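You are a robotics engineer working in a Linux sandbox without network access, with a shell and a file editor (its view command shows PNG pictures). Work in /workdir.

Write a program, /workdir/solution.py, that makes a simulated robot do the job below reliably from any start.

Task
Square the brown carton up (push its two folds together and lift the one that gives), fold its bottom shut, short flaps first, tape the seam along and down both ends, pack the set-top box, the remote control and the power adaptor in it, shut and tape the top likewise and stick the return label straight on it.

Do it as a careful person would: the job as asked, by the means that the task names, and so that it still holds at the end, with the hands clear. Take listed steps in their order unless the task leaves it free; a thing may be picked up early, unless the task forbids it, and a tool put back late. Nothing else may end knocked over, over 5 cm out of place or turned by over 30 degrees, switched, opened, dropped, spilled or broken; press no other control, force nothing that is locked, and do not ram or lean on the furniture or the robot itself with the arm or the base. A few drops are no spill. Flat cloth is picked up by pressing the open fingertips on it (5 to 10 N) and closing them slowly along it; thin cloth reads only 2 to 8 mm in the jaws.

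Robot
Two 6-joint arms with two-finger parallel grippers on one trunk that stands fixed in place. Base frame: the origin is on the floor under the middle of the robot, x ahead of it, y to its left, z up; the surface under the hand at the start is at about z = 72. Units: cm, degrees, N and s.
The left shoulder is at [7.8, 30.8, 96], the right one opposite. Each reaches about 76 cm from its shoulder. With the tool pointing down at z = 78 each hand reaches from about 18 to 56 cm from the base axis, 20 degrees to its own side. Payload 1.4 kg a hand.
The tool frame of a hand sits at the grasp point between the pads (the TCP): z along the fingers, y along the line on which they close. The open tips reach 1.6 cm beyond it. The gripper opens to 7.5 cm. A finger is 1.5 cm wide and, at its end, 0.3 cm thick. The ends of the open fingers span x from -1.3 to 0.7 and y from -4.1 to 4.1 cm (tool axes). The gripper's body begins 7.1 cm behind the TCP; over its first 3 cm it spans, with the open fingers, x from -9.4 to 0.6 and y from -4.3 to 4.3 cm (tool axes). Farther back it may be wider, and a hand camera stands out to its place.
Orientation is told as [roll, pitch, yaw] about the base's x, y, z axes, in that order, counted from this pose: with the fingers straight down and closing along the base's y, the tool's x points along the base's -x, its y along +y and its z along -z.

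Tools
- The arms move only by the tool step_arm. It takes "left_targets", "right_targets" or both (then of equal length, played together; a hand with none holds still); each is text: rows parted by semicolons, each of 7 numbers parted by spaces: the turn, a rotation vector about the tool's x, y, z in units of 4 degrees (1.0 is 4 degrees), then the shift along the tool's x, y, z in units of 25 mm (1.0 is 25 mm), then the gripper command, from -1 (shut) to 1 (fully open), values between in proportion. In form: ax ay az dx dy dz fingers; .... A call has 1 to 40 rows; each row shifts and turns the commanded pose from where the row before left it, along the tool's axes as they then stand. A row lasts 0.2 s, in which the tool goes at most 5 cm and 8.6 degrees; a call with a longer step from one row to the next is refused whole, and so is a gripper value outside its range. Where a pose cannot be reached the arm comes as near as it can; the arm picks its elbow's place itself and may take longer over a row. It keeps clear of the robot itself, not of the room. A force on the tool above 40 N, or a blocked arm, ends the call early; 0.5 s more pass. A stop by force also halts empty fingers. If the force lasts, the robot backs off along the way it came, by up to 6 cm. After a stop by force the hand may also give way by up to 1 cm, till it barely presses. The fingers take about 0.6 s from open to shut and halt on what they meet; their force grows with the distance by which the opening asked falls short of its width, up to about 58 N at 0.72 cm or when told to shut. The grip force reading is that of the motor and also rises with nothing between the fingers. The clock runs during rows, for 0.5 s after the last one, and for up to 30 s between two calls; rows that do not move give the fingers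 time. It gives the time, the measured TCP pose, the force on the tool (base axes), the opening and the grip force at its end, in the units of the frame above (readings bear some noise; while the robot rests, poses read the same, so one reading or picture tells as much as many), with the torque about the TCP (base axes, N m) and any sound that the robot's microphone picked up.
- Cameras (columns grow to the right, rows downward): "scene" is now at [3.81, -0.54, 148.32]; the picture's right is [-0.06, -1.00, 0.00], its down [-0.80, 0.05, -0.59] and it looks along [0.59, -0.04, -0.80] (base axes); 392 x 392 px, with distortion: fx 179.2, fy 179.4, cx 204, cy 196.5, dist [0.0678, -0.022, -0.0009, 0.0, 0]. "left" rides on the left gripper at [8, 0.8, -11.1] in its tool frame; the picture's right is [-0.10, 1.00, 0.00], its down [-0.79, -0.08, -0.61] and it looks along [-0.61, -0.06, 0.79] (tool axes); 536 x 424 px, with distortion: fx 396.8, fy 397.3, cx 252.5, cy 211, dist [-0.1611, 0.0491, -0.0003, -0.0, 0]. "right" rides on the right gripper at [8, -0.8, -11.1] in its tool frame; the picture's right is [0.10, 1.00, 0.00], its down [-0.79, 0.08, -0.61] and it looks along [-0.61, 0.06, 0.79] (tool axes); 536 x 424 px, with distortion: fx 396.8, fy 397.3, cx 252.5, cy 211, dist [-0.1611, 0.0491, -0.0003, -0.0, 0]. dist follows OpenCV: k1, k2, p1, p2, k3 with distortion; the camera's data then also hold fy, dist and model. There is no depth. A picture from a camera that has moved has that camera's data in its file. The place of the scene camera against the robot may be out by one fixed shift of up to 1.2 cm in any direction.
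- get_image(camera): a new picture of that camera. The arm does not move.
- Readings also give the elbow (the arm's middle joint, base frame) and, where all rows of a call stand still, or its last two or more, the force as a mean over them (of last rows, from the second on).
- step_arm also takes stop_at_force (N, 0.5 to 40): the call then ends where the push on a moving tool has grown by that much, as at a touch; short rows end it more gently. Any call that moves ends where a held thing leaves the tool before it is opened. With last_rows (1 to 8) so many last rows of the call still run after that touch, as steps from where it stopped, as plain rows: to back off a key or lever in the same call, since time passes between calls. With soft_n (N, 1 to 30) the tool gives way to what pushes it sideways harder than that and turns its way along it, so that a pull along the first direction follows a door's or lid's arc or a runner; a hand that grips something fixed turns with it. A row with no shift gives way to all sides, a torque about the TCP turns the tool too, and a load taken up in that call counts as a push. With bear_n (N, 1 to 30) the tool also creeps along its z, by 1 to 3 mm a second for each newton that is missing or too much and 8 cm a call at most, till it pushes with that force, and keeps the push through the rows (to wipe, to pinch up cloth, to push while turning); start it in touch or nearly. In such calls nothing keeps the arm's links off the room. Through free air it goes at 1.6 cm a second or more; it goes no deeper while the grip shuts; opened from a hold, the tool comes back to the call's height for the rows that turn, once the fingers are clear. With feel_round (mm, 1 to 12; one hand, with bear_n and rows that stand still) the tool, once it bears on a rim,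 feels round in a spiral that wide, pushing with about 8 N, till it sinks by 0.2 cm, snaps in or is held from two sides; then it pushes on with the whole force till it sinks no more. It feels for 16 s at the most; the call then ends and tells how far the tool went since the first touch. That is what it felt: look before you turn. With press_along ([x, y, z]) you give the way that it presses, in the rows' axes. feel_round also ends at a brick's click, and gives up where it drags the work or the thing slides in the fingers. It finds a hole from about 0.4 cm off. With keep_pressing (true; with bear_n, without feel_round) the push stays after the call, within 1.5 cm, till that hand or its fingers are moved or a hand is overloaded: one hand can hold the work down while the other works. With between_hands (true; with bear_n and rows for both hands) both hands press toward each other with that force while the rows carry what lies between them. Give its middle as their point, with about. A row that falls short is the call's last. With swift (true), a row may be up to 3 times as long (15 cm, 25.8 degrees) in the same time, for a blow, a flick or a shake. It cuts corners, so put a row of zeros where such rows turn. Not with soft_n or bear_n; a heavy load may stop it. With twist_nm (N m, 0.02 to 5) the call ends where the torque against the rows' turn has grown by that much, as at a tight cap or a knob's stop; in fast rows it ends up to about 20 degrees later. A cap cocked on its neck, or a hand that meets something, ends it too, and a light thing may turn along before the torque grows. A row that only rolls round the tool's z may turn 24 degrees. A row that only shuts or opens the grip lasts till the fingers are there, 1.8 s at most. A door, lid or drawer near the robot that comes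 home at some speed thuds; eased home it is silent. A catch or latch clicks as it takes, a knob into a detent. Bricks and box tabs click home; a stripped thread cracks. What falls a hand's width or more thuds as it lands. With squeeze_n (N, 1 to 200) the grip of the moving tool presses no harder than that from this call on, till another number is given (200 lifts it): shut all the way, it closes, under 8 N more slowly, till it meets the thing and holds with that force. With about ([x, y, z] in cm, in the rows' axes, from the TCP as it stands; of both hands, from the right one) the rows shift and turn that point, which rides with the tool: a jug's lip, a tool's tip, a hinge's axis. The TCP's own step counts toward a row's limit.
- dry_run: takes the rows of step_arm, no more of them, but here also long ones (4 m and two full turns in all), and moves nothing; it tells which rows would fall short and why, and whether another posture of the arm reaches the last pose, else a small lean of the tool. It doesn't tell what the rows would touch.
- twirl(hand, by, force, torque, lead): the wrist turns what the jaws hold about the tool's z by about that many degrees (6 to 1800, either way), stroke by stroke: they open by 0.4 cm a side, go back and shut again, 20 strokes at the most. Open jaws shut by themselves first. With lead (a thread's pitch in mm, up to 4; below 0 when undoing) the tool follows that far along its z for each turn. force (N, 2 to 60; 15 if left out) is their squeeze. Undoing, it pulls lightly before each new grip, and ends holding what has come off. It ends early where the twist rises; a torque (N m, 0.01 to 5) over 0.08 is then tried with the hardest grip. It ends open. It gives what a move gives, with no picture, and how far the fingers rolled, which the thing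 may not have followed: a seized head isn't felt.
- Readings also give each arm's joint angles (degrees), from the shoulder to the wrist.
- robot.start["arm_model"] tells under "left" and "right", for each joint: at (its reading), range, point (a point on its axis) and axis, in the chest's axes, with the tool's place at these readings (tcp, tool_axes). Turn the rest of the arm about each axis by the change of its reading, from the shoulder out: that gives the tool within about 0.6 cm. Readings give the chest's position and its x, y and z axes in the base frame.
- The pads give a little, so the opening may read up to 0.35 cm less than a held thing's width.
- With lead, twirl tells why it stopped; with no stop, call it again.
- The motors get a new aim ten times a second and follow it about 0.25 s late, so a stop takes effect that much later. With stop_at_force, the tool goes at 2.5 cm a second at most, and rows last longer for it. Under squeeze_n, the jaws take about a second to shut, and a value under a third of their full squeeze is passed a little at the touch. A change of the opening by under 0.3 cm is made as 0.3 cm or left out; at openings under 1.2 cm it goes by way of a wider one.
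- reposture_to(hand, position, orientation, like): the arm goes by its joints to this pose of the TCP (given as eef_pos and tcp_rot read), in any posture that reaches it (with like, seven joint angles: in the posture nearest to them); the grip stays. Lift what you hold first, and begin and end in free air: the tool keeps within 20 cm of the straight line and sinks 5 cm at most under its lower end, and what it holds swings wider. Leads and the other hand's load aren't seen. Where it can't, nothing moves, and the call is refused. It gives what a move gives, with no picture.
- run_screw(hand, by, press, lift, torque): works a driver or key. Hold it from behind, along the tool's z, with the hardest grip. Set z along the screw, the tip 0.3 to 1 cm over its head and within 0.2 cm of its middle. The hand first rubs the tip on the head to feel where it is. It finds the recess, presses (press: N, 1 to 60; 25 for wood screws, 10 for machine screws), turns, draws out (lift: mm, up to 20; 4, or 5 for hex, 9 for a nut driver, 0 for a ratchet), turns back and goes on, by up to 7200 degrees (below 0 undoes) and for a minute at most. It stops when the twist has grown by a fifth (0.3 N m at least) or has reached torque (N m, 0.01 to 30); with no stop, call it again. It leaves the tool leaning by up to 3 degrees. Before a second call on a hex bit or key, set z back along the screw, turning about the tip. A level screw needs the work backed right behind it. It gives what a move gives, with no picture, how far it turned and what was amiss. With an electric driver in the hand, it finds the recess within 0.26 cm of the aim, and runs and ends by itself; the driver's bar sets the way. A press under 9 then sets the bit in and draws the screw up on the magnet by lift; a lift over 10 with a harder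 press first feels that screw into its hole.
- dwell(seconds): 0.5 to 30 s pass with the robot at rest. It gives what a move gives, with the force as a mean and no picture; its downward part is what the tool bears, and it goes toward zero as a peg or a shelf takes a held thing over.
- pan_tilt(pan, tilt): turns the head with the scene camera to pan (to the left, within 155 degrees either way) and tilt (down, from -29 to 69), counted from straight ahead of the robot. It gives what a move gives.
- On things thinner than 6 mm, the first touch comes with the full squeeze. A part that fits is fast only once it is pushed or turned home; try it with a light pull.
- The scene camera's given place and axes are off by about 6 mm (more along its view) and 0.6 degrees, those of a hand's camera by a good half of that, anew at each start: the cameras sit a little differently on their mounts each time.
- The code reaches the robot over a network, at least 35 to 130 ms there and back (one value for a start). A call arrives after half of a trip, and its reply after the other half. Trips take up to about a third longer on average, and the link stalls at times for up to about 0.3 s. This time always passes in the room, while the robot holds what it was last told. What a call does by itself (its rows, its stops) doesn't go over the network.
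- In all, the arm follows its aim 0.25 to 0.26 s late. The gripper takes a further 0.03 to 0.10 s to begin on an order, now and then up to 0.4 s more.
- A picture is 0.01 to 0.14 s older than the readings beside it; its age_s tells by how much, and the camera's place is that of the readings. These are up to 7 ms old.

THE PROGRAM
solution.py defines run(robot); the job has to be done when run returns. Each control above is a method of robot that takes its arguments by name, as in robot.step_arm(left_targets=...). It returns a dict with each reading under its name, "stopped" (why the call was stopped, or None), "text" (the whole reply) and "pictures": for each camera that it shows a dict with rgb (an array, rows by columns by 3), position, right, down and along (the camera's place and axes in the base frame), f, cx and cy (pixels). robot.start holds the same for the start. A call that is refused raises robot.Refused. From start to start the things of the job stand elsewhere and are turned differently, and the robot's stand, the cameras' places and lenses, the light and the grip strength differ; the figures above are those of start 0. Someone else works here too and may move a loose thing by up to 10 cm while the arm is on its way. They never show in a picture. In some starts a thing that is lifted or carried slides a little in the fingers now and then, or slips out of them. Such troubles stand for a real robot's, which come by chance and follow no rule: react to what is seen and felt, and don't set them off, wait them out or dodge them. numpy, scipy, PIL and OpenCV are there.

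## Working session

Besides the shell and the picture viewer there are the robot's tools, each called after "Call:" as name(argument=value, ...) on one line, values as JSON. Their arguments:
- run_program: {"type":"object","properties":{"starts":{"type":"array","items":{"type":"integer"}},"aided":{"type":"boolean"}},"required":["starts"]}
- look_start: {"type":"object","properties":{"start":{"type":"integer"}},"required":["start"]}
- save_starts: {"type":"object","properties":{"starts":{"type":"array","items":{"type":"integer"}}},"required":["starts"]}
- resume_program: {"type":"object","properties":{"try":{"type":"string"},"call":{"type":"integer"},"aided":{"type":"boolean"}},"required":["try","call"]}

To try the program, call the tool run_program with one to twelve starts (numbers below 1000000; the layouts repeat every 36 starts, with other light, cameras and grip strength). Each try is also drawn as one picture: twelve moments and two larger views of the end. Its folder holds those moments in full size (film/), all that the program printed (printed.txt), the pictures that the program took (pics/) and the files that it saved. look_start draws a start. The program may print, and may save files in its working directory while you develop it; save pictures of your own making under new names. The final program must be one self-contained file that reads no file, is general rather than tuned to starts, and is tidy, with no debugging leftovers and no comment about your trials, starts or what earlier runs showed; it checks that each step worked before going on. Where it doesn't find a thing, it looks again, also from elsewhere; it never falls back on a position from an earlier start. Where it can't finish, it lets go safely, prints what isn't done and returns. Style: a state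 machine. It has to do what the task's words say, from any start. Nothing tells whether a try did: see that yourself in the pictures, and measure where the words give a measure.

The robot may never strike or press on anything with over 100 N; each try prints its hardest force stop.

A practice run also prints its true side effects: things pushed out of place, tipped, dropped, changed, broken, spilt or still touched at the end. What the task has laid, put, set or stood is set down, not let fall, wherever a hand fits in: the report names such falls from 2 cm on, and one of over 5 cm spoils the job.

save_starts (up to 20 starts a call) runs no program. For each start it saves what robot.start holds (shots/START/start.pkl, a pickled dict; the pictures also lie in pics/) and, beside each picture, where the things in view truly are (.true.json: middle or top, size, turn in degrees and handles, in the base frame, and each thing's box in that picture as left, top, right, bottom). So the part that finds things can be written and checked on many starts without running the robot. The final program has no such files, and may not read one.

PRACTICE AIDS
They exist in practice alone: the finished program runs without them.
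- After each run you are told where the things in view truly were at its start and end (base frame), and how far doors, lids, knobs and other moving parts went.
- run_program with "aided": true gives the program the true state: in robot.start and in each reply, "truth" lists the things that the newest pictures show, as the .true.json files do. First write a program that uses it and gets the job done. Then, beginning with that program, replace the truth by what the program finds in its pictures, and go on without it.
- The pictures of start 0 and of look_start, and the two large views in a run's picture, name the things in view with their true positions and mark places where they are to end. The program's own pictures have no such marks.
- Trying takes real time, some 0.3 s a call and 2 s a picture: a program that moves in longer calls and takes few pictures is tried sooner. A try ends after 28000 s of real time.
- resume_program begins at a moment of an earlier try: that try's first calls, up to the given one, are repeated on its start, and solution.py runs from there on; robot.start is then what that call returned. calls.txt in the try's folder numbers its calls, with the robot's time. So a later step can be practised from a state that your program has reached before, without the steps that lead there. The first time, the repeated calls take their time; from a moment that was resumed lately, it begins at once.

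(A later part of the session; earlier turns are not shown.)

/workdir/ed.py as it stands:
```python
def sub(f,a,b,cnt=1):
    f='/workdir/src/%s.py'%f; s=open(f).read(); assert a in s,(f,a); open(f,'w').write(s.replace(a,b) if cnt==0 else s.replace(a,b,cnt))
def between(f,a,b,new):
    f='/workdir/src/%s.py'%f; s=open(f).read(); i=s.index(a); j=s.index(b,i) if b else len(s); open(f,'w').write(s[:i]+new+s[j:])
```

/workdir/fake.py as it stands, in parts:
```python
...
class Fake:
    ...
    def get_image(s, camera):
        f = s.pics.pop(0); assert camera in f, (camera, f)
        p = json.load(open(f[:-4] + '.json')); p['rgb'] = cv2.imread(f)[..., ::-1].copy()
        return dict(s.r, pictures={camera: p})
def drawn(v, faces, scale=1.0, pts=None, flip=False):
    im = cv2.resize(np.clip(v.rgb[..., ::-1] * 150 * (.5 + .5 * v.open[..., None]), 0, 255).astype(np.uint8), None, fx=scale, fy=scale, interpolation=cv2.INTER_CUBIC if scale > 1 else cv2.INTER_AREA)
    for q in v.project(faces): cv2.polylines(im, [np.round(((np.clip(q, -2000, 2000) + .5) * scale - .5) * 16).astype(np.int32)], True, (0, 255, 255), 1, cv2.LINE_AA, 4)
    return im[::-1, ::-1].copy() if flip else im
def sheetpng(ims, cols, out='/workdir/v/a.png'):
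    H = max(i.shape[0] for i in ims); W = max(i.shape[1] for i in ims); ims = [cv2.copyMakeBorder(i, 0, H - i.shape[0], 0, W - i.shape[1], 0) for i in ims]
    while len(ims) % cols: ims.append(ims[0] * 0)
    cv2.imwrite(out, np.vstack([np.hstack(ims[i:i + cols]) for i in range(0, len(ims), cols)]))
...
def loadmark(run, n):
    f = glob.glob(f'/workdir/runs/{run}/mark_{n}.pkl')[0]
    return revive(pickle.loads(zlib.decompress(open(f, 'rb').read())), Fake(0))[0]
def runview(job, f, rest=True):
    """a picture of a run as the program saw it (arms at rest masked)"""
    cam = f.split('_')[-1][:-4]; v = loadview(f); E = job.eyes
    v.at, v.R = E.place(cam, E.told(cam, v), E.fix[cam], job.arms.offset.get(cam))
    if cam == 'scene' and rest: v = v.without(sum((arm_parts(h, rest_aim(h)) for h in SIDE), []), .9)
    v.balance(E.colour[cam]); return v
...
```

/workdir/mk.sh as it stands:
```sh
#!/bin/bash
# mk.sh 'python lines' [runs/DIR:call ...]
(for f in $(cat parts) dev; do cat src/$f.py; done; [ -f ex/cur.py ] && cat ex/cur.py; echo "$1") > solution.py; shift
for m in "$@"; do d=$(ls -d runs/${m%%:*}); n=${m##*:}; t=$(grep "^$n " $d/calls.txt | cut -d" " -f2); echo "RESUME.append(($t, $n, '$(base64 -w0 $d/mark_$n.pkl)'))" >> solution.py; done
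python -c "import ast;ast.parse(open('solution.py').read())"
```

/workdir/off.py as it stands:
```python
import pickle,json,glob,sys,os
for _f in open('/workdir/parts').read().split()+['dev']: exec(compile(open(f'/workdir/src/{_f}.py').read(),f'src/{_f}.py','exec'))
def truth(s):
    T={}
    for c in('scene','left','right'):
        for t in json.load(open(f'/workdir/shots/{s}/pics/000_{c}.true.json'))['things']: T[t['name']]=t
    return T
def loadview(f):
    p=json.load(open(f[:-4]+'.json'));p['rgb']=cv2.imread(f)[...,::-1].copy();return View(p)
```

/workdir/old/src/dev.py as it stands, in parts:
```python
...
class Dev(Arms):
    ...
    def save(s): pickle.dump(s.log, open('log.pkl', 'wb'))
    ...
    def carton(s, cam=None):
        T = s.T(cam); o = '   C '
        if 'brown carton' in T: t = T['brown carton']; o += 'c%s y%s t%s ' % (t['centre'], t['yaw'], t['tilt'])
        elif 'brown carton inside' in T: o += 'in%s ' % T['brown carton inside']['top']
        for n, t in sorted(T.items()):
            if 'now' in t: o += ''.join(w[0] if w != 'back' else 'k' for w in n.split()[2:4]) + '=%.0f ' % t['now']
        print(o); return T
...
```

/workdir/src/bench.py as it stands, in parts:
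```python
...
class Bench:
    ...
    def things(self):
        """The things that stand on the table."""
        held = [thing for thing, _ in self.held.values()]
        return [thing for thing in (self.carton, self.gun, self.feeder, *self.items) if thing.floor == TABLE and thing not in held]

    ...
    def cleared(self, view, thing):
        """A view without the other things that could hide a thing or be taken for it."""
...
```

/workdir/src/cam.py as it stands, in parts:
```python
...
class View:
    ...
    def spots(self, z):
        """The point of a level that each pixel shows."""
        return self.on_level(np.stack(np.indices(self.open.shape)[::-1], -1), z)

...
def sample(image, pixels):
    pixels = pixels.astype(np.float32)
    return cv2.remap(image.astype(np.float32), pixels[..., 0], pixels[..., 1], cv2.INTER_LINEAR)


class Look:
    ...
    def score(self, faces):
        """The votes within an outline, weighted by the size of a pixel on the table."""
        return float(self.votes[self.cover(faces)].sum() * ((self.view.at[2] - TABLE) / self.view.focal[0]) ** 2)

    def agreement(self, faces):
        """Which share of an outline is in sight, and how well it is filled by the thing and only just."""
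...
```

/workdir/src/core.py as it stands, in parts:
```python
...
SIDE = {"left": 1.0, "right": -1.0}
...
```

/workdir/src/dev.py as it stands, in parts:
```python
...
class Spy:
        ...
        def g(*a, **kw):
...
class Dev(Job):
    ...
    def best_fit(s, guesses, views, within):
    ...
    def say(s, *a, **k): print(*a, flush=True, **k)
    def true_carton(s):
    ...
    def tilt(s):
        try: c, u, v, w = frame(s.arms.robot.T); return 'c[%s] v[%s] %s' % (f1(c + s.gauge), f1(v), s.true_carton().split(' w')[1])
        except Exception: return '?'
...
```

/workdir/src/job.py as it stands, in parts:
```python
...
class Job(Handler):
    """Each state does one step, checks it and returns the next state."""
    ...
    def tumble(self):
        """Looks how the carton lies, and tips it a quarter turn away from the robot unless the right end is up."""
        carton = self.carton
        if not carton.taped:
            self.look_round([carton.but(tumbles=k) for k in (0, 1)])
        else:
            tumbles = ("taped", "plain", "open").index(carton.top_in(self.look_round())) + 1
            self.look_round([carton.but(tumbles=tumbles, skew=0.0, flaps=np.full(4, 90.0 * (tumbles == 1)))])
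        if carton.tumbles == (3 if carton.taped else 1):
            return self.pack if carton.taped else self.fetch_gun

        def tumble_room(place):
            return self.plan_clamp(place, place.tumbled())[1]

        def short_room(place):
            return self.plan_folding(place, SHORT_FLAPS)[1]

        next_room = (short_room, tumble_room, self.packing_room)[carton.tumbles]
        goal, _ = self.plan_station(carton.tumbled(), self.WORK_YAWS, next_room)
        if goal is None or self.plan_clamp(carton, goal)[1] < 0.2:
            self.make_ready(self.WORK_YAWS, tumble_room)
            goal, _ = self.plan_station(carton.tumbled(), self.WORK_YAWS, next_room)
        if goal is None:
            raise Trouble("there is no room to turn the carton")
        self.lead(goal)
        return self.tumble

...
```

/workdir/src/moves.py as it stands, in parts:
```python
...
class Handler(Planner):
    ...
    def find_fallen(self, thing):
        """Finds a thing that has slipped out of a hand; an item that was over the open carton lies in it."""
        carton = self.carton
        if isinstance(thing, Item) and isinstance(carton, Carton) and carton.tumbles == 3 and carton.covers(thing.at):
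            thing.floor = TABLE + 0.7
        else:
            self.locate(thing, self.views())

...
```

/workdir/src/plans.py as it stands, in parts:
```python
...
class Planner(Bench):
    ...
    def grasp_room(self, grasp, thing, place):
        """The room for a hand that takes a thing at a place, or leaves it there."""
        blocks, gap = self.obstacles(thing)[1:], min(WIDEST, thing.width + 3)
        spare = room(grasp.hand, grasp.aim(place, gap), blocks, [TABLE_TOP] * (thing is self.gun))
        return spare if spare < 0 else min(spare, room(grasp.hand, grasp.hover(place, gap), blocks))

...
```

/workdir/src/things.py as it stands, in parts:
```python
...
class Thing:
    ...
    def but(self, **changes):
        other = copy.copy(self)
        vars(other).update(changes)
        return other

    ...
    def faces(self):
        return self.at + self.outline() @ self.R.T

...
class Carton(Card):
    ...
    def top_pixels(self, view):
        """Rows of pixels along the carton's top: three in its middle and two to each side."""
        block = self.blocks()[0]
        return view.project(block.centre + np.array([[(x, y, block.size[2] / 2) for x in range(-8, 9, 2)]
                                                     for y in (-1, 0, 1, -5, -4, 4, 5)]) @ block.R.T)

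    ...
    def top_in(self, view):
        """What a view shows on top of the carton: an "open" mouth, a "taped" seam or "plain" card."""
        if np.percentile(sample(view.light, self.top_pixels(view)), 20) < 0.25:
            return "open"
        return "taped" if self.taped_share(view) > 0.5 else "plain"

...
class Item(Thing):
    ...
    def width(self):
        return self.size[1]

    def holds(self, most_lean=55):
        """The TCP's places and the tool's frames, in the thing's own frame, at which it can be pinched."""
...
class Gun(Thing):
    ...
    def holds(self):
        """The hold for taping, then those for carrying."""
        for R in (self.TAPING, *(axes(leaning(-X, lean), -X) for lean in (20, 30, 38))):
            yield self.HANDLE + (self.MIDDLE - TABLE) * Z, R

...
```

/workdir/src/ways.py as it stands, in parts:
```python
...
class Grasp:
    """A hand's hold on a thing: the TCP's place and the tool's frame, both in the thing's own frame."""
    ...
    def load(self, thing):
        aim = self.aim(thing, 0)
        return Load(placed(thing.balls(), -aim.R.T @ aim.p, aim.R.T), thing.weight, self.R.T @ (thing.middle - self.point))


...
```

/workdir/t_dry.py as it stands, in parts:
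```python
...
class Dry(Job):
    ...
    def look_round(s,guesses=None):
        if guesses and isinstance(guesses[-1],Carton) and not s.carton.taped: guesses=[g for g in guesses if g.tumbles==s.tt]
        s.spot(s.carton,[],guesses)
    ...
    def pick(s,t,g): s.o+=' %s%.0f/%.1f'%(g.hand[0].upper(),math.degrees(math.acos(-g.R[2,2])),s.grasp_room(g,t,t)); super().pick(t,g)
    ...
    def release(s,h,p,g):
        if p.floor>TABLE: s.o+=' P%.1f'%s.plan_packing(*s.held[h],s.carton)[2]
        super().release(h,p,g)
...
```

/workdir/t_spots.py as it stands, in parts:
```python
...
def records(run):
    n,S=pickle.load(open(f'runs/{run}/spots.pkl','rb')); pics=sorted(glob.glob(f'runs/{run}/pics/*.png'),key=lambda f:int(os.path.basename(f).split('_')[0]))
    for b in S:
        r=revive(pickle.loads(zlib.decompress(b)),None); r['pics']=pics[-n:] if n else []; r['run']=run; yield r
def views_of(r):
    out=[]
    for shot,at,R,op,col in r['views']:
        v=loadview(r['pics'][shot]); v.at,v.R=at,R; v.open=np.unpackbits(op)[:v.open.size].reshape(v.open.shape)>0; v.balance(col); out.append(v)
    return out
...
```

Call:
resume_program(try="141_start7", call=125, aided=true)

```text
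start 7: the program ran to its end; ended at 237 s after 28 calls; force stops 0; side effects: none; picture: runs/143_start7/film.png
truly, at the start (base frame, cm): brown carton middle [48.5, -9.6, 72.2], turned -100.0 degrees; set-top box middle [45.8, 9.5, 73.4], turned 164.0 degrees; brown carton inside top [44.4, -8.9, 79.8], turned -100.0 degrees; remote control middle [60.8, 17.8, 73.0], turned 33.0 degrees; power adaptor middle [64.4, 5.8, 73.5], turned 103.0 degrees; return label middle [73.9, 13.3, 79.5], turned -89.0 degrees; brown carton front bottom flap middle [40.0, -8.2, 72.2], turned to 0.0 degrees (shut 90.0, open 0.0); brown carton back bottom flap middle [37.5, -22.9, 73.1], turned to 0.0 degrees (shut 90.0, open 0.0); brown carton left bottom flap middle [41.0, -4.8, 72.8], turned to 0.0 degrees (shut 90.0, open 0.0); brown carton back wall middle [46.0, -24.4, 73.1], turned to 178.0 degrees (shut 90.0, open 0.0); brown carton left wall middle [49.1, -6.2, 72.8], turned to 2.0 degrees (shut 90.0, open 0.0); brown carton front top flap middle [57.0, -11.1, 72.2], turned to 0.0 degrees (shut 90.0, open 0.0); brown carton back top flap middle [54.5, -25.9, 73.1], turned to 0.0 degrees (shut 90.0, open 0.0); brown carton left top flap middle [57.2, -7.6, 72.8], turned to 0.0 degrees (shut 90.0, open 0.0); blue tape gun middle [58.7, -42.3, 74.9], turned 8.0 degrees
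truly, at the end (base frame, cm): power adaptor middle [64.4, 5.8, 73.5], turned 103.0 degrees; return label middle [73.9, 13.3, 79.5], turned -89.0 degrees
truly, parts that move: brown carton front bottom flap turns from 90 (shut) to 0 (open) degrees: 0 at the start, 0 to 0.1 on the way, 0.1 at the end; brown carton back bottom flap turns from 90 (shut) to 0 (open) degrees: 0 at the start, 0 to 0 on the way, 0 at the end; brown carton left bottom flap turns from 90 (shut) to 0 (open) degrees: 0 at the start, 0 to 0 on the way, 0 at the end; brown carton back wall turns from 90 (shut) to 0 (open) degrees: 178 at the start, 45 to 178 on the way, 91.1 at the end; brown carton left wall turns from 90 (shut) to 0 (open) degrees: 2 at the start, 2 to 135 on the way, 88.9 at the end; brown carton front top flap turns from 90 (shut) to 0 (open) degrees: 0 at the start, 0 to 0.2 on the way, -0 at the end; brown carton back top flap turns from 90 (shut) to 0 (open) degrees: 0 at the start, 0 to 1.6 on the way, 1.3 at the end; brown carton left top flap turns from 90 (shut) to 0 (open) degrees: 0 at the start, 0 to 0 on the way, 0 at the end
lead 1 47.0 -9.0 85 from 0 51.0 -14.5 87
    c[50.8 -14.5 79.9] t-90 l[-11.2 0.3 0.0] e[0.3 0.0 0.0] F[-2 3 2] r[11.6 -0.4 -0.0] e[-0.0 -0.2 -0.0] F[1 -2 2]
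    c[50.8 -14.6 79.9] t-90 l[-10.9 0.1 0.1] e[0.2 -0.3 0.1] F[-3 10 5] r[11.3 -0.5 0.0] e[-0.1 0.1 0.0] F[-2 -7 2]
    c[47.9 -13.4 82.9] t-76 l[-10.9 0.3 0.5] e[-0.2 -0.4 -0.6] F[2 4 -4] r[11.3 -0.4 0.1] e[0.3 -0.0 -0.2] F[3 -8 -4]
    c[44.9 -11.8 86.0] t-57 l[-11.1 0.3 0.7] e[-0.1 -0.2 -0.4] F[-1 6 -3] r[11.2 -0.5 0.1] e[0.6 0.1 -0.2] F[2 -8 -3]
    c[41.8 -10.1 87.3] t-35 l[-11.2 0.2 0.7] e[-0.0 -0.3 -0.2] F[-7 8 -2] r[11.1 -0.5 0.1] e[0.6 -0.1 -0.5] F[-4 -6 -1]
    c[39.0 -8.6 86.4] t-17 l[-11.3 0.1 0.7] e[0.1 -0.3 -0.2] F[-3 7 0] r[11.0 -0.6 0.1] e[0.8 -0.0 -0.7] F[-1 -7 -0]
    c[42.6 -8.6 85.0] t-5 l[-11.2 -0.1 0.8] e[-0.3 -0.1 -0.4] F[-9 8 -1] r[11.1 -0.5 -0.0] e[0.5 0.1 -0.9] F[-6 -4 0]
    c[46.7 -9.0 84.8] t0 l[-11.4 0.8 0.0] e[-0.2 0.1 -0.3] F[-7 9 0] r[11.2 -0.3 0.2] e[-0.1 0.0 0.1] F[-7 -6 3]
 -> ?
125 tumble: ?
Not done: shut and tape its bottom
```

```bash
cd /workdir && cat >> ex/cur.py <<'E'
def through(s, stops, **o):
    Job.through(s, stops, **o)
    if s.name == 'tumble': s.arms.robot.get_image(camera='scene'); s.say('   ', s.tilt(), s.true_carton())
Dev.through = through
E
./mk.sh "STOP_AT=[('tumble',3)]" 141_start7:125; sed -n 125,145p runs/141_start7/calls.txt | tr '\n' ';'; python - <<'E'
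from PIL import Image
import glob
fs=[f for f in sorted(glob.glob('runs/141_start7/pics/*scene.png')) if 120<int(f.split('/')[-1][:3])<200]
print(fs)
s=Image.new('RGB',(1600,800))
for k,f in enumerate(fs[-8:]): s.paste(Image.open(f).crop((100,90,260,250)).resize((400,400),Image.LANCZOS),(k%4*400,k//4*400))
s.save('v/a.png')
E
```

```text
125 203.4 s get_image;126 204.1 s get_image;127 214.8 s step_arm;128 215.6 s step_arm;129 216.3 s step_arm;130 216.4 s get_image;131 216.4 s get_image;132 216.5 s get_image;133 217.8 s step_arm;134 218.6 s step_arm;135 219.3 s step_arm;136 221.5 s step_arm;137 225.1 s step_arm;138 228.3 s step_arm;139 230.3 s step_arm;140 234.3 s step_arm;141 234.3 s get_image;142 244.2 s step_arm;143 245.0 s step_arm;144 245.8 s step_arm;145 246.7 s step_arm;['runs/141_start7/pics/121_scene.png', 'runs/141_start7/pics/148_scene.png', 'runs/141_start7/pics/149_scene.png', 'runs/141_start7/pics/154_scene.png', 'runs/141_start7/pics/166_scene.png', 'runs/141_start7/pics/172_scene.png', 'runs/141_start7/pics/185_scene.png', 'runs/141_start7/pics/187_scene.png', 'runs/141_start7/pics/194_scene.png', 'runs/141_start7/pics/196_scene.png']
```

View /workdir/v/a.png

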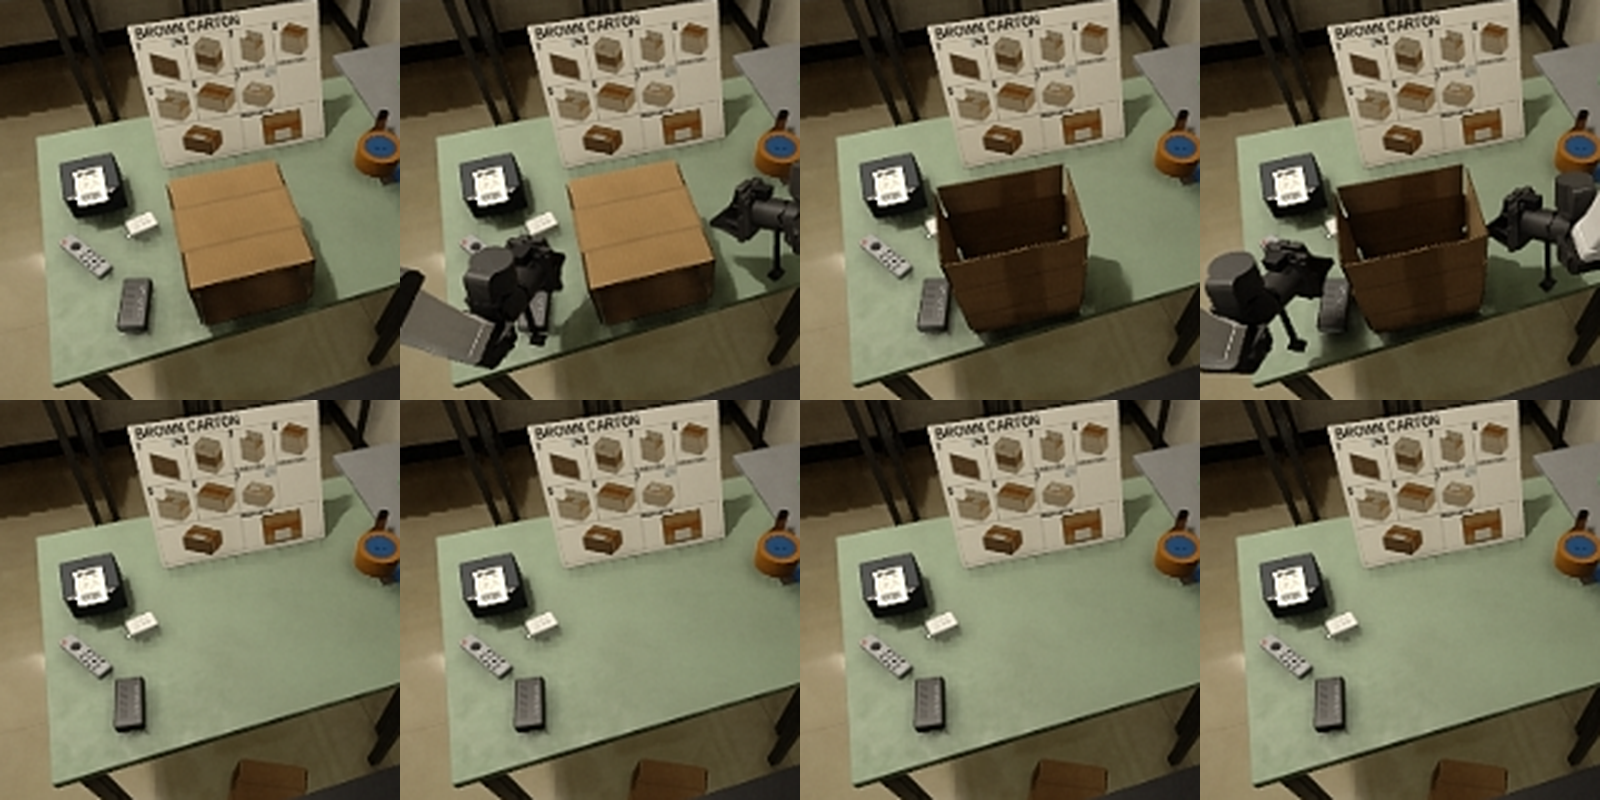

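```bash
cd /workdir && rm ex/cur.py; cat t_spots.py | head -50; cat > t_x.py <<'E'
from fake import *
job = loadmark('141_start7', 140)
v = runview(job, 'runs/141_start7/pics/166_scene.png')
c = job.carton
print(c.at, c.yaw, c.skew, job.table.front)
vv = job.cleared(v, c)
ims=[]
for k in (0,1):
    t, q = job.best_fit([c.but(tumbles=k)], [vv], 14)
    look = t.look(vv)
    print(k, t.at, t.yaw, t.skew, q, look.score(t.faces()), look.agreement(t.faces()))
    ims.append(drawn(vv, t.faces(), 4)[360:1000,400:1040])
ims.append(cv2.cvtColor(cv2.resize((look.likeness*255).astype(np.uint8),None,fx=4,fy=4,interpolation=cv2.INTER_NEAREST),cv2.COLOR_GRAY2BGR)[360:1000,400:1040])
sheetpng(ims,3)
for p in ((160,190),(150,165),(175,160),(170,205),(185,195)): print(p, v.rgb[p[1],p[0]], v.warmth[p[1],p[0]], v.redness[p[1],p[0]], v.light[p[1],p[0]])
E
python t_x.py
```

```text
from fake import *
NAMES={'tape gun':'blue tape gun','label feeder':'return label','label':'return label'}
def records(run):
    n,S=pickle.load(open(f'runs/{run}/spots.pkl','rb')); pics=sorted(glob.glob(f'runs/{run}/pics/*.png'),key=lambda f:int(os.path.basename(f).split('_')[0]))
    for b in S:
        r=revive(pickle.loads(zlib.decompress(b)),None); r['pics']=pics[-n:] if n else []; r['run']=run; yield r
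def views_of(r):
    out=[]
    for shot,at,R,op,col in r['views']:
        v=loadview(r['pics'][shot]); v.at,v.R=at,R; v.open=np.unpackbits(op)[:v.open.size].reshape(v.open.shape)>0; v.balance(col); out.append(v)
    return out
def error(r,t=None):
    t=t or r['found']; T=r['T']
    try:
        if isinstance(t,FlatCarton):
            q=T['brown carton inside']; d=t.at-vec(*q['top'])-4.2*heading(q['yaw']+90)-7.5*heading(q['yaw']); y=wrap(t.yaw-q['yaw'],180)
        elif isinstance(t,Carton):
            c,u,v,w=frame(T); d=t.centre-c; y=wrap(t.yaw-bearing(u),180)
        elif isinstance(t,Gun):
            q=T['blue tape gun']; d=t.at-vec(*q['centre']); y=wrap(t.yaw-q['yaw'],180)
        else:
            q=T[NAMES.get(t.name,t.name)]; d=t.at-vec(*q['centre']); y=wrap(t.yaw-q['yaw']-90*isinstance(t,Label),180)
    except Exception: return None
    d=level(d)-r['gauge']; return np.r_[(t.R.T@d)[:2],y]
if __name__=='__main__':
    lim=float(sys.argv[1]); by=collections.defaultdict(list)
    for run in sys.argv[2:]:
        for k,r in enumerate(records(run)):
            e=error(r)
            if e is None or r['state']=='survey': continue
            t=r['found']; key=(t.name[:7]+str(getattr(t,'tumbles','')),'far' if len(r['views'])==1 else 'near')
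            if r['quality']>=0.5: by[key].append(e)
            if key[1]=='near' and (norm(e[:2])>lim or abs(e[2])>4*lim) or r['quality']<0.5: print(run,k,r['n'],r['state'],*key,f1(e),'q%.2f'%r['quality'])
    for key,E in sorted(by.items()): E=np.array(E); print(*key,len(E),'mean',f1(E.mean(0)),'sd',f1(E.std(0)),'max',f1(np.abs(E).max(0)))
[47. -9.  0.] 85 5.498552687701569 36.0
0 [51.07 -8.66  0.  ] 86.06350661574004 -1.4424516115625323 0.9039572283102496 580.0589160732675 (np.float64(0.9996751137102015), 0.9039572283102496)
1 [46.66 -8.44  0.  ] 87.22071065918875 -1.4166365110844623 0.9050917006629976 577.5559620952946 (np.float64(0.9997057958223007), 0.9050917006629976)
(160, 190) [0.27 0.15 0.08] 0.41131237 0.22282906 0.16160317
(150, 165) [0.32 0.32 0.29] 0.04217018 0.004687008 0.29800138
(175, 160) [1.01 0.97 0.99] 0.01996041 0.021456424 0.9181056
(170, 205) [0.38 0.23 0.14] 0.37959245 0.1991652 0.2470272
(185, 195) [0.31 0.19 0.1 ] 0.3884765 0.19893298 0.19462538
```

View /workdir/v/a.png

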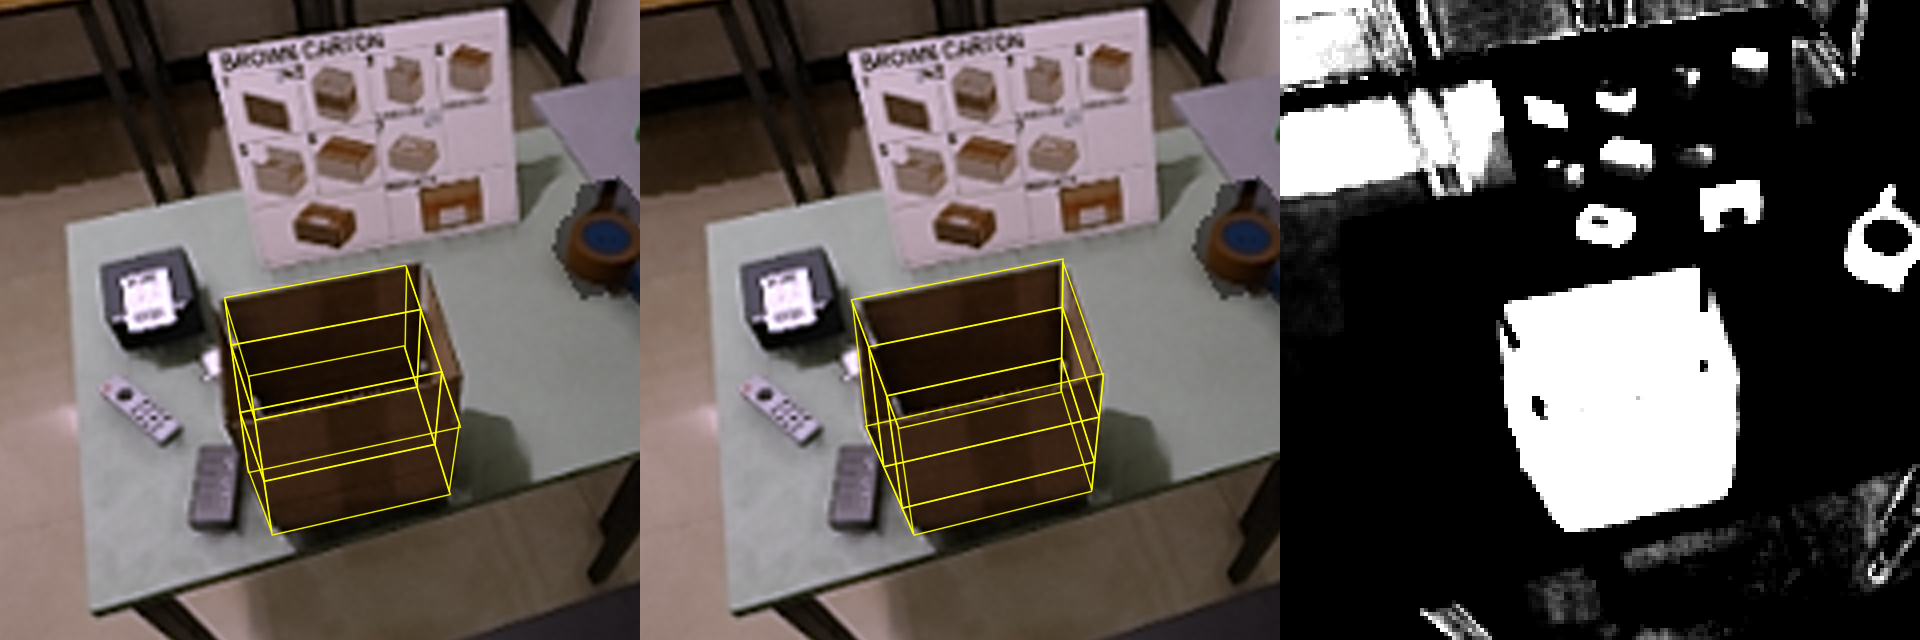

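```bash
cd /workdir && cat > t_top.py <<'E'
from t_spots import *
rows=collections.defaultdict(list)
for f in sorted(glob.glob('runs/*/spots.pkl')):
    run=f.split('/')[1]
    try: R=list(records(run))
    except Exception as e: continue
    for r in R:
        t=r['found']
        if r['state']!='tumble' or not isinstance(t,Carton) or len(r['views'])!=1 or r['quality']<0.5: continue
        try: v=views_of(r)[0]
        except Exception: continue
        vals=[]
        for k in ((0,1) if not t.taped else (t.tumbles,)):
            u=t.but(tumbles=k, at=t.at+(4.3*(t.tumbles-k))*X)
            vals.append(np.percentile(sample(v.light,u.top_pixels(v)),20))
        rows[(t.tumbles,t.taped)].append((run.split('_')[1][5:],np.round(vals,2)))
for k,v in sorted(rows.items()):
    d={}
    for s,x in v: d.setdefault(s,[]).append(x)
    print(k,'; '.join('%s:%s..%s'%(s,np.min(x),np.max(x)) for s,x in d.items()))
E
python t_top.py 2>&1 | sed 's/\([0-9]\.[0-9][0-9]\)[0-9]*/\1/g'
```

```text
(0, np.False_) 1:0.78..0.81; 4:0.79..0.82; 0:0.76..0.79; 2:0.75..0.81; 3:0.81..0.83; 5:0.78..0.8; 6:0.8..0.83; 7:0.09..0.8; 8:0.77..0.78; 9:0.77..0.79
(1, np.False_) 1:0.09..0.11; 4:0.08..0.1; 0:0.08..0.11; 2:0.1..0.13; 3:0.08..0.1; 5:0.08..0.11; 6:0.09..0.1; 7:0.1..0.12; 8:0.09..0.1; 9:0.1..0.12
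(1, np.True_) 4:0.67..0.84; 0:0.65..0.82; 3:0.68..0.85; 1:0.67..0.84; 2:0.68..0.82; 5:0.66..0.83; 6:0.68..0.84; 8:0.65..0.82; 9:0.68..0.84
(2, True) 4:0.06..0.83; 0:0.07..0.82; 3:0.09..0.84; 1:0.09..0.82; 2:0.12..0.82; 5:0.06..0.82; 6:0.08..0.83; 8:0.1..0.81; 9:0.1..0.84
(3, True) 4:0.05..0.05; 0:0.07..0.08; 3:0.08..0.08; 1:0.07..0.07; 2:0.1..0.1; 5:0.06..0.09; 6:0.07..0.07; 8:0.1..0.1; 9:0.1..0.1
```

```bash
cd /workdir && cat > /tmp/e.py <<'E'
from ed import *
between('job','''        carton = self.carton
        if not carton.taped:''','''        if carton.tumbles == (3 if''','''        carton, before = self.carton, self.carton.but()
        top = carton.top_in(self.look_round())
        if carton.taped:
            tumbles = ("taped", "plain", "open").index(top) + 1
            self.look_round([carton.but(tumbles=tumbles, skew=0.0, flaps=np.full(4, 90.0 * (tumbles == 1)))])
        else:
            self.look_round([before.but(tumbles=int(top == "open"))])
''')
sub('things','20) < 0.25:','20) < 0.3:')
E
python - < /tmp/e.py; grep -v "arm can" runs/141_start9/printed.txt | cut -c1-300 | head -14; cat > t_x.py <<'E'
from fake import *
d=pickle.load(open('layouts.pkl','rb'))
print({k:v for k,v in d[9].items()})
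for n in (40,118,352,457):
    job = loadmark('141_start9', n); print(n, [(t.name[:5], t.at[:2].round(0), round(t.yaw)) for t in job.things()])
a=job.items[2]
for hand in SIDE:
    L=sorted(((job.grasp_room(Grasp(hand,*h),a,a), h[1][:,2].round(2)) for h in a.holds()), key=lambda x:-x[0])[:2]
    print(hand, L)
v=runview(job,sorted(glob.glob('runs/141_start9/pics/*scene.png'))[-1])
sheetpng([drawn(v,a.faces(),4)[300:1100,300:1200]],1)
E
python t_x.py
```

```text
gauge -1.9 -1.1
40 stow_gun; 61 make_room: flat e[-0.9 -1.5 2.0] w2
72 make_room: flat e[-0.0 -0.0 -0.9] w2
74 square: T0 @39,-26,86 e[0.2 0.2 -0.1 -0.7] w93/94 f0,-0,0,0
100 tumble: T0 @41,-17,85 e[0.7 0.5 -4.6 -2.7] w88/95 f-,-0,0,0
117 tumble: T1 @41,-17,89 e[0.3 0.2 0.0 1.3] w88/86 f-,-0,0,0
118 fetch_gun; lag-0.0>152 142 fold_short: T1 @41,-17,88 e[1.0 0.8 0.0 1.0] w88/90 f96,91,1,0
lag-0.3>90 167 fold_long: T1 @42,-17,136 e[-0.3 0.3 0.0 1.8] w87/90 f96,91,53,53
#289 snap; 205 tape: T1 @43,-19,126 e[0.6 1.1 0.0 -3.1] w92/90 f96,91,90,90
292 check_tape: T1 @43,-20,131 e[0.2 -0.1 0.0 1.8] w92/90 f96,91,90,90
302 tumble: T1 @45,-15,95 e[0.1 0.1 4.7 -1.3] w92/90 f-,-,-,-
333 tumble: T2 @41,-17,85 e[0.4 0.4 2.8 -2.7] w92/90 f-,-0,1,1
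350 tumble: T3 @41,-17,87 e[0.5 0.3 0.2 -0.7] w92/90 f-,-0,1,1
352 pack: T3 @41,-17,87 e[0.5 0.3 0.2 -0.2] w92/90 f-0,-0,-1,1 set[-0.1 -2.6 2.1 1]
{'front': np.float64(24.39999999999999), 'left': np.float64(15.799999999999997), 'lx': np.float64(66.39999999999999), 'ly': np.float64(-10.200000000000003), 'flat': (array([ 36.8 , -24.21,  79.8 ]), -93.0), 'set-top box': (array([32.6,  0.6, 73.4]), -174.0), 'remote control': (array([51.5,  3.6, 73. ]), 1.0), 'power adaptor': (array([56.7, -8.9, 73.5]), -148.0), 'return label': (array([62.5,  3.6, 79.5]), -91.0), 'blue tape gun': (array([ 50.4, -52.5,  74.9]), 23.0)}
40 [('carto', array([ 35., -25.]), -95), ('tape ', array([ 48., -54.]), 23), ('label', array([61.,  3.]), -5), ('set-t', array([31., -0.]), 6), ('remot', array([50.,  2.]), 0), ('power', array([ 56., -10.]), 33)]
118 [('carto', array([ 41., -17.]), 89), ('tape ', array([ 51., -66.]), 15), ('label', array([61.,  3.]), -5), ('set-t', array([31., -0.]), 6), ('remot', array([50.,  2.]), 0), ('power', array([ 56., -10.]), 33)]
352 [('carto', array([ 41., -17.]), 87), ('tape ', array([ 45., -66.]), 14), ('label', array([61.,  3.]), -5), ('set-t', array([31., -0.]), 6), ('remot', array([50.,  2.]), 0), ('power', array([ 56., -10.]), 33)]
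457 [('carto', array([ 41., -17.]), 87), ('tape ', array([ 45., -66.]), 14), ('label', array([61.,  3.]), -5), ('power', array([ 56., -10.]), 33)]
left [(-6.992646225599179, array([ 0.82, -0.08, -0.57])), (-7.495695966375724, array([ 0.64, -0.11, -0.76]))]
right [(-4.377966222603907, array([ 0.21,  0.14, -0.97])), (-4.997838639601727, array([ 0.21,  0.  , -0.98]))]
```

View /workdir/v/a.png

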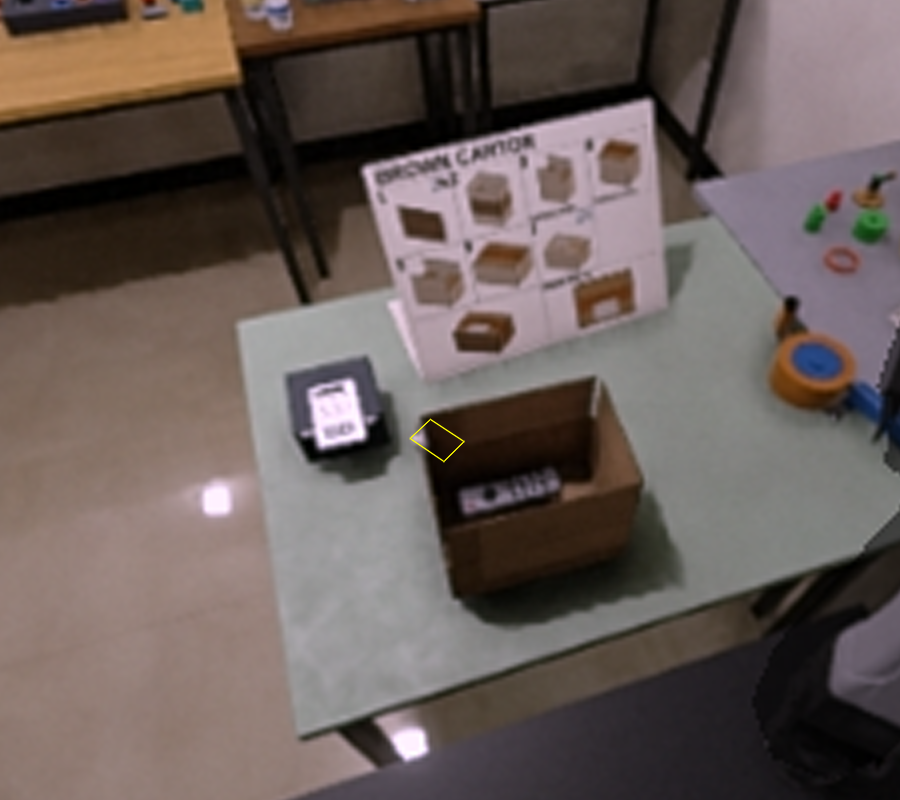

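```bash
cd /workdir && cat t_dry.py; python - <<'E'
import pickle, numpy as np, cv2
d=pickle.load(open('/workdir/layouts.pkl','rb'))
im=np.full((700,900,3),255,np.uint8)
P=lambda p:(int((35-p[1])*8),int((95-p[0])*8))
for s,L in d.items() if isinstance(d,dict) else enumerate(d):
    for n,c in (('set-top box',(0,0,0)),('remote control',(0,150,0)),('power adaptor',(0,0,255)),('return label',(255,0,0))):
        cv2.putText(im,str(s),P(L[n][0]),0,0.4,c,1)
cv2.rectangle(im,P((35,-5.7)),P((51,-28.3)),(0,120,200),2)
for x in range(20,91,10): cv2.putText(im,str(x),(860,P((x,0))[1]),0,0.4,(99,99,99),1)
for y in range(-70,31,10): cv2.putText(im,str(y),(P((0,y))[0],690),0,0.4,(99,99,99),1)
cv2.imwrite('/workdir/v/a.png',im[:, :900])
E
```

```text
from fake import *
def _cmd(s,h,a): s.last_q[h]=solve_arm(h,a.p,a.R)[0]; return a.p,a.R
_real=Arms.command
Arms.command=_cmd
class Dry(Job):
    def views(s,*h): return []
    def look_round(s,guesses=None):
        if guesses and isinstance(guesses[-1],Carton) and not s.carton.taped: guesses=[g for g in guesses if g.tumbles==s.tt]
        s.spot(s.carton,[],guesses)
    tt=0
    def spot(s,thing,views,guesses=None,within=0):
        if guesses: g=guesses[0]; thing.__class__,thing.__dict__=type(g),dict(vars(g),known=True)
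        return True
    def holding(s,h): return h in s.held
    def go(s,ways,**o):
        pass
        for h,w in ways.items():
            for a in (w if isinstance(w,list) else [w]):
                if margin(h,a)<0: s.o+=' !%s%.0f'%(h[0],margin(h,a))
        super().go(ways,**o)
    def step2(s): pass
    def pick(s,t,g): s.o+=' %s%.0f/%.1f'%(g.hand[0].upper(),math.degrees(math.acos(-g.R[2,2])),s.grasp_room(g,t,t)); super().pick(t,g)
    def put(s,h,p): s.o+='>%.0f,%.0f'%tuple(p.at[:2])*isinstance(p,Item); super().put(h,p)
    def drag(s,t,g,*a): s.o+=' drag%.0f'%t.way_from(g); super().drag(t,g,*a)
    def lead(s,g): s.o+=" %s%.0f,%.0f,%.0f/%.1f"%("st"[g.tumbles-s.carton.tumbles],*g.at[:2],g.yaw,s.plan_clamp(s.carton,g)[1]); super().lead(g); s.tt=g.tumbles
    def check_unmoved(s,t): pass
    def peel(s): r=super().peel(); s.o+=' L%.1f'%s.plan_labelling(s.carton)[-1]; return r
    def fold(s,f,*a): s.o+=' f%.1f'%s.plan_folding(s.carton,f)[1]; return super().fold(f,*a)
    def tape(s): s.o+=' T%.1f'%s.plan_taping(s.carton)[2]; return super().tape()
    def release(s,h,p,g):
        if p.floor>TABLE: s.o+=' P%.1f'%s.plan_packing(*s.held[h],s.carton)[2]
        super().release(h,p,g)
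Carton.top_in=lambda c,v: ('taped','plain','open')[b.tt-1]
Carton.taped_share=lambda c,v: 1
_pl=Arms.play
def play(s,steps,*a,**k):
    r=_pl(s,steps,*a,**k); s.heard='snap rip'
    if any(s.aim[h].push.any() for h in SIDE):
        lq,ld=dict(s.last_q),dict(s.lead)
        d=apart(*[arm_balls(h,Aim(*_real(s,h,s.aim[h]),s.gap[h])) for h in SIDE]); s.last_q,s.lead=lq,ld
        if d<2: b.o+=' ~%.1f'%d
    return r
Arms.play=play
_tr=Arms.travel
def travel(s,goals,blocks):
    try: _tr(s,goals,blocks)
    except Trouble:
        b.dbg=(goals,blocks); raise
Arms.travel=travel
def dry(k):
    global b
    b=world(k,Dry); b.o=''; t0=time.time()
    if k==8: b.gun.at[1]=-57
    b.gun_home,b.taping=None,[Grasp("right",*next(b.gun.holds()))]; b.parking=vec(b.table.front+22,b.table.right,0); b.rest()
    st=b.stow_gun
    try:
        for n in range(45):
            if st: st=st(); b.o+=' |'
    except Trouble as e: b.o+=' TROUBLE %s %s'%(st.__name__,e)
    print(k,b.o.replace(' |','|'),'%.0fs %.0fs'%(time.time()-t0,b.arms.robot.t),flush=True)

    return b
if __name__=='__main__':
    for k in map(int,sys.argv[1:]): dry(k)
```

View /workdir/v/a.png

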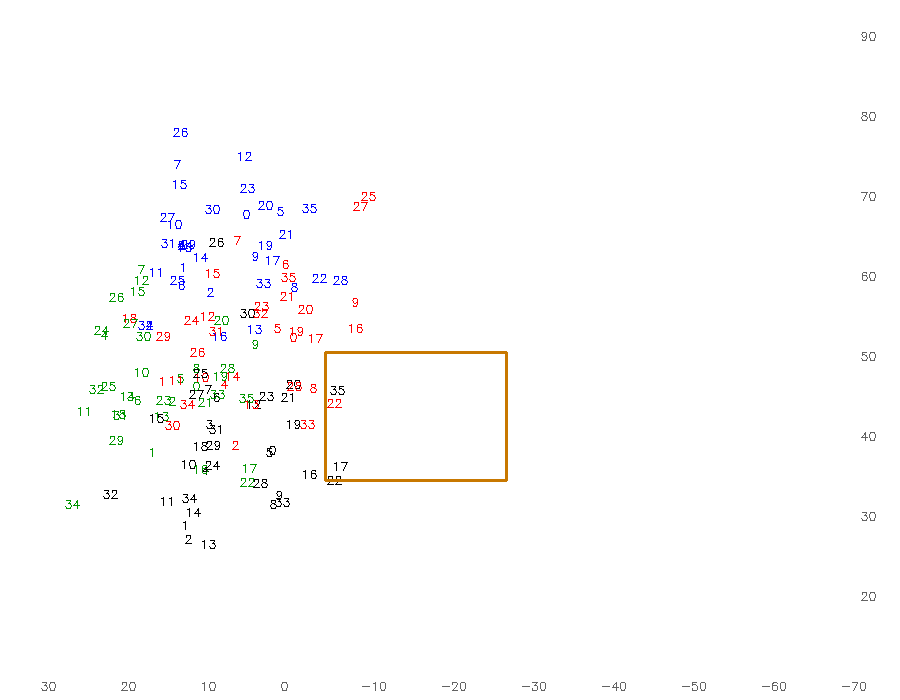

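```bash
cd /workdir && python - <<'E'
s=open('t_dry.py').read()
s=s.replace("""        if guesses and isinstance(guesses[-1],Carton) and not s.carton.taped: guesses=[g for g in guesses if g.tumbles==s.tt]
""","")
s=s.replace("Carton.top_in=lambda c,v: ('taped','plain','open')[b.tt-1]","Carton.top_in=lambda c,v: ('taped','plain','open')[b.tt-1] if c.taped else ('plain','open')[b.tt]\nCarton.roofed_in=lambda c,v: True")
open('t_dry.py','w').write(s)
E
export OMP_NUM_THREADS=1 OPENBLAS_NUM_THREADS=1
(python t_dry.py $(seq 0 2 35) > /tmp/dry0.txt 2>&1 &) ; (python t_dry.py $(seq 1 2 35) > /tmp/dry1.txt 2>&1 &); sleep 200; cat /tmp/dry0.txt /tmp/dry1.txt | cut -c1-420
```

```text
0  R30/2.5| drag10||| t43,-17,85/1.0|| R30/2.2| f0.7| s45,-21,130/0.5 f1.0| T0.6 R15/1.6 TROUBLE tape the tape gun has slipped 102s 269s
1  R20/2.5| drag15||| t41,-15,85/1.2|| R20/2.5| f0.7| s45,-15,136/0.5 f0.9| T0.6 R15/1.5 TROUBLE tape the tape gun has slipped 140s 264s
```

```bash
cd /workdir && pkill -f t_dry; python - <<'E'
s=open('t_dry.py').read()
s=s.replace("s.grasp_room(g,t,t)); super().pick(t,g)","s.grasp_room(g,t,t)); super().pick(t,g); s.arms.robot.width[g.hand]=t.width")
s=s.replace("        super().release(h,p,g)","        s.arms.robot.width[h]=0; super().release(h,p,g)")
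open('t_dry.py','w').write(s)
E
export OMP_NUM_THREADS=1 OPENBLAS_NUM_THREADS=1
(timeout 400 python -m cProfile -o /tmp/p0 t_dry.py 0 | cut -c1-500 &  timeout 400 python -m cProfile -o /tmp/p1 t_dry.py 4 | cut -c1-500; wait); python - <<'E'
import pstats
for f in ('/tmp/p0','/tmp/p1'):
    p=pstats.Stats(f); 
    rows=sorted(((v[3],v[2],v[0],k[2]) for k,v in p.stats.items()),reverse=True)
    print(' | '.join('%s %.0f/%.0f n%d'%(n,c,t,k) for c,t,k,n in rows[:48] if not n.startswith('<')))
E
```

```text
0  R30/2.5| drag10||| t43,-17,85/1.0|| R30/2.2| f0.7| s45,-21,130/0.5 f1.0| T0.6 R15/1.6|| t45,-19,95/0.5| t43,-17,85/1.8|| R8/0.5 P0.9| L0/2.5>36,2 R8/1.8 P0.9| drag7 L12/1.2>39,4 R12/1.9 P0.4|| f0.7| s45,-19,136/0.5 f0.9| T1.2 R15/1.6|| L1.2| ~1.9|| R20/2.5| 362s 876s
dry 362/0 n1 | best_of 355/2 n338 | plan_station 347/0 n5 | spares 345/0 n2500 | fold_long 319/0 n2 | make_ready 318/0 n11 | room 181/11 n1136292 | plan_folding 180/0 n1017 | frames 162/0 n1343 | plan_taping 150/0 n510 | steadying 135/1 n912030 | trials 85/2 n713107 | gaps 60/44 n1706990 | clearance 49/1 n1178206 | turn 48/7 n5307099 | apart 46/12 n494219 | cross 45/14 n1274386 | flap_aim 40/7 n439019 | tumble 34/0 n5 | flap_block 34/4 n465343 | postures 34/3 n1844018 | cdist 32/1 n494385 | solve_arm 30/19 n1183091 | frames 29/2 n2034 | moveaxis 29/7 n3823158 | from_rotvec 28/4 n5317222 | commanded_angles 22/0 n20232 | bend 22/0 n20558 | link_balls 21/2 n625159 | jacobian 20/1 n20558 | arm_joints 19/8 n781954 | hinge 19/3 n1217528 | normalize_axis_tuple 18/11 n7646316 | packing_room 17/0 n253 | unit 15/6 n6027432 | R 14/0 n1358679 | plan_clamp 13/0 n319 | steady_aim 12/4 n584951 | packing_grasps 11/0 n256 | arm_pose 11/2 n156795 | column_stack 11/8 n2965317 | plan_packing 10/0 n9225Traceback (most recent call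 last):
  File "<stdin>", line 3, in <module>
    self.init(arg)
    ~~~~~~~~~^^^^^
    self.load_stats(arg)
    ~~~~~~~~~~~~~~~^^^^^
    with open(arg, 'rb') as f:
         ~~~~^^^^^^^^^^^
FileNotFoundError: [Errno 2] No such file or directory: '/tmp/p1'
```

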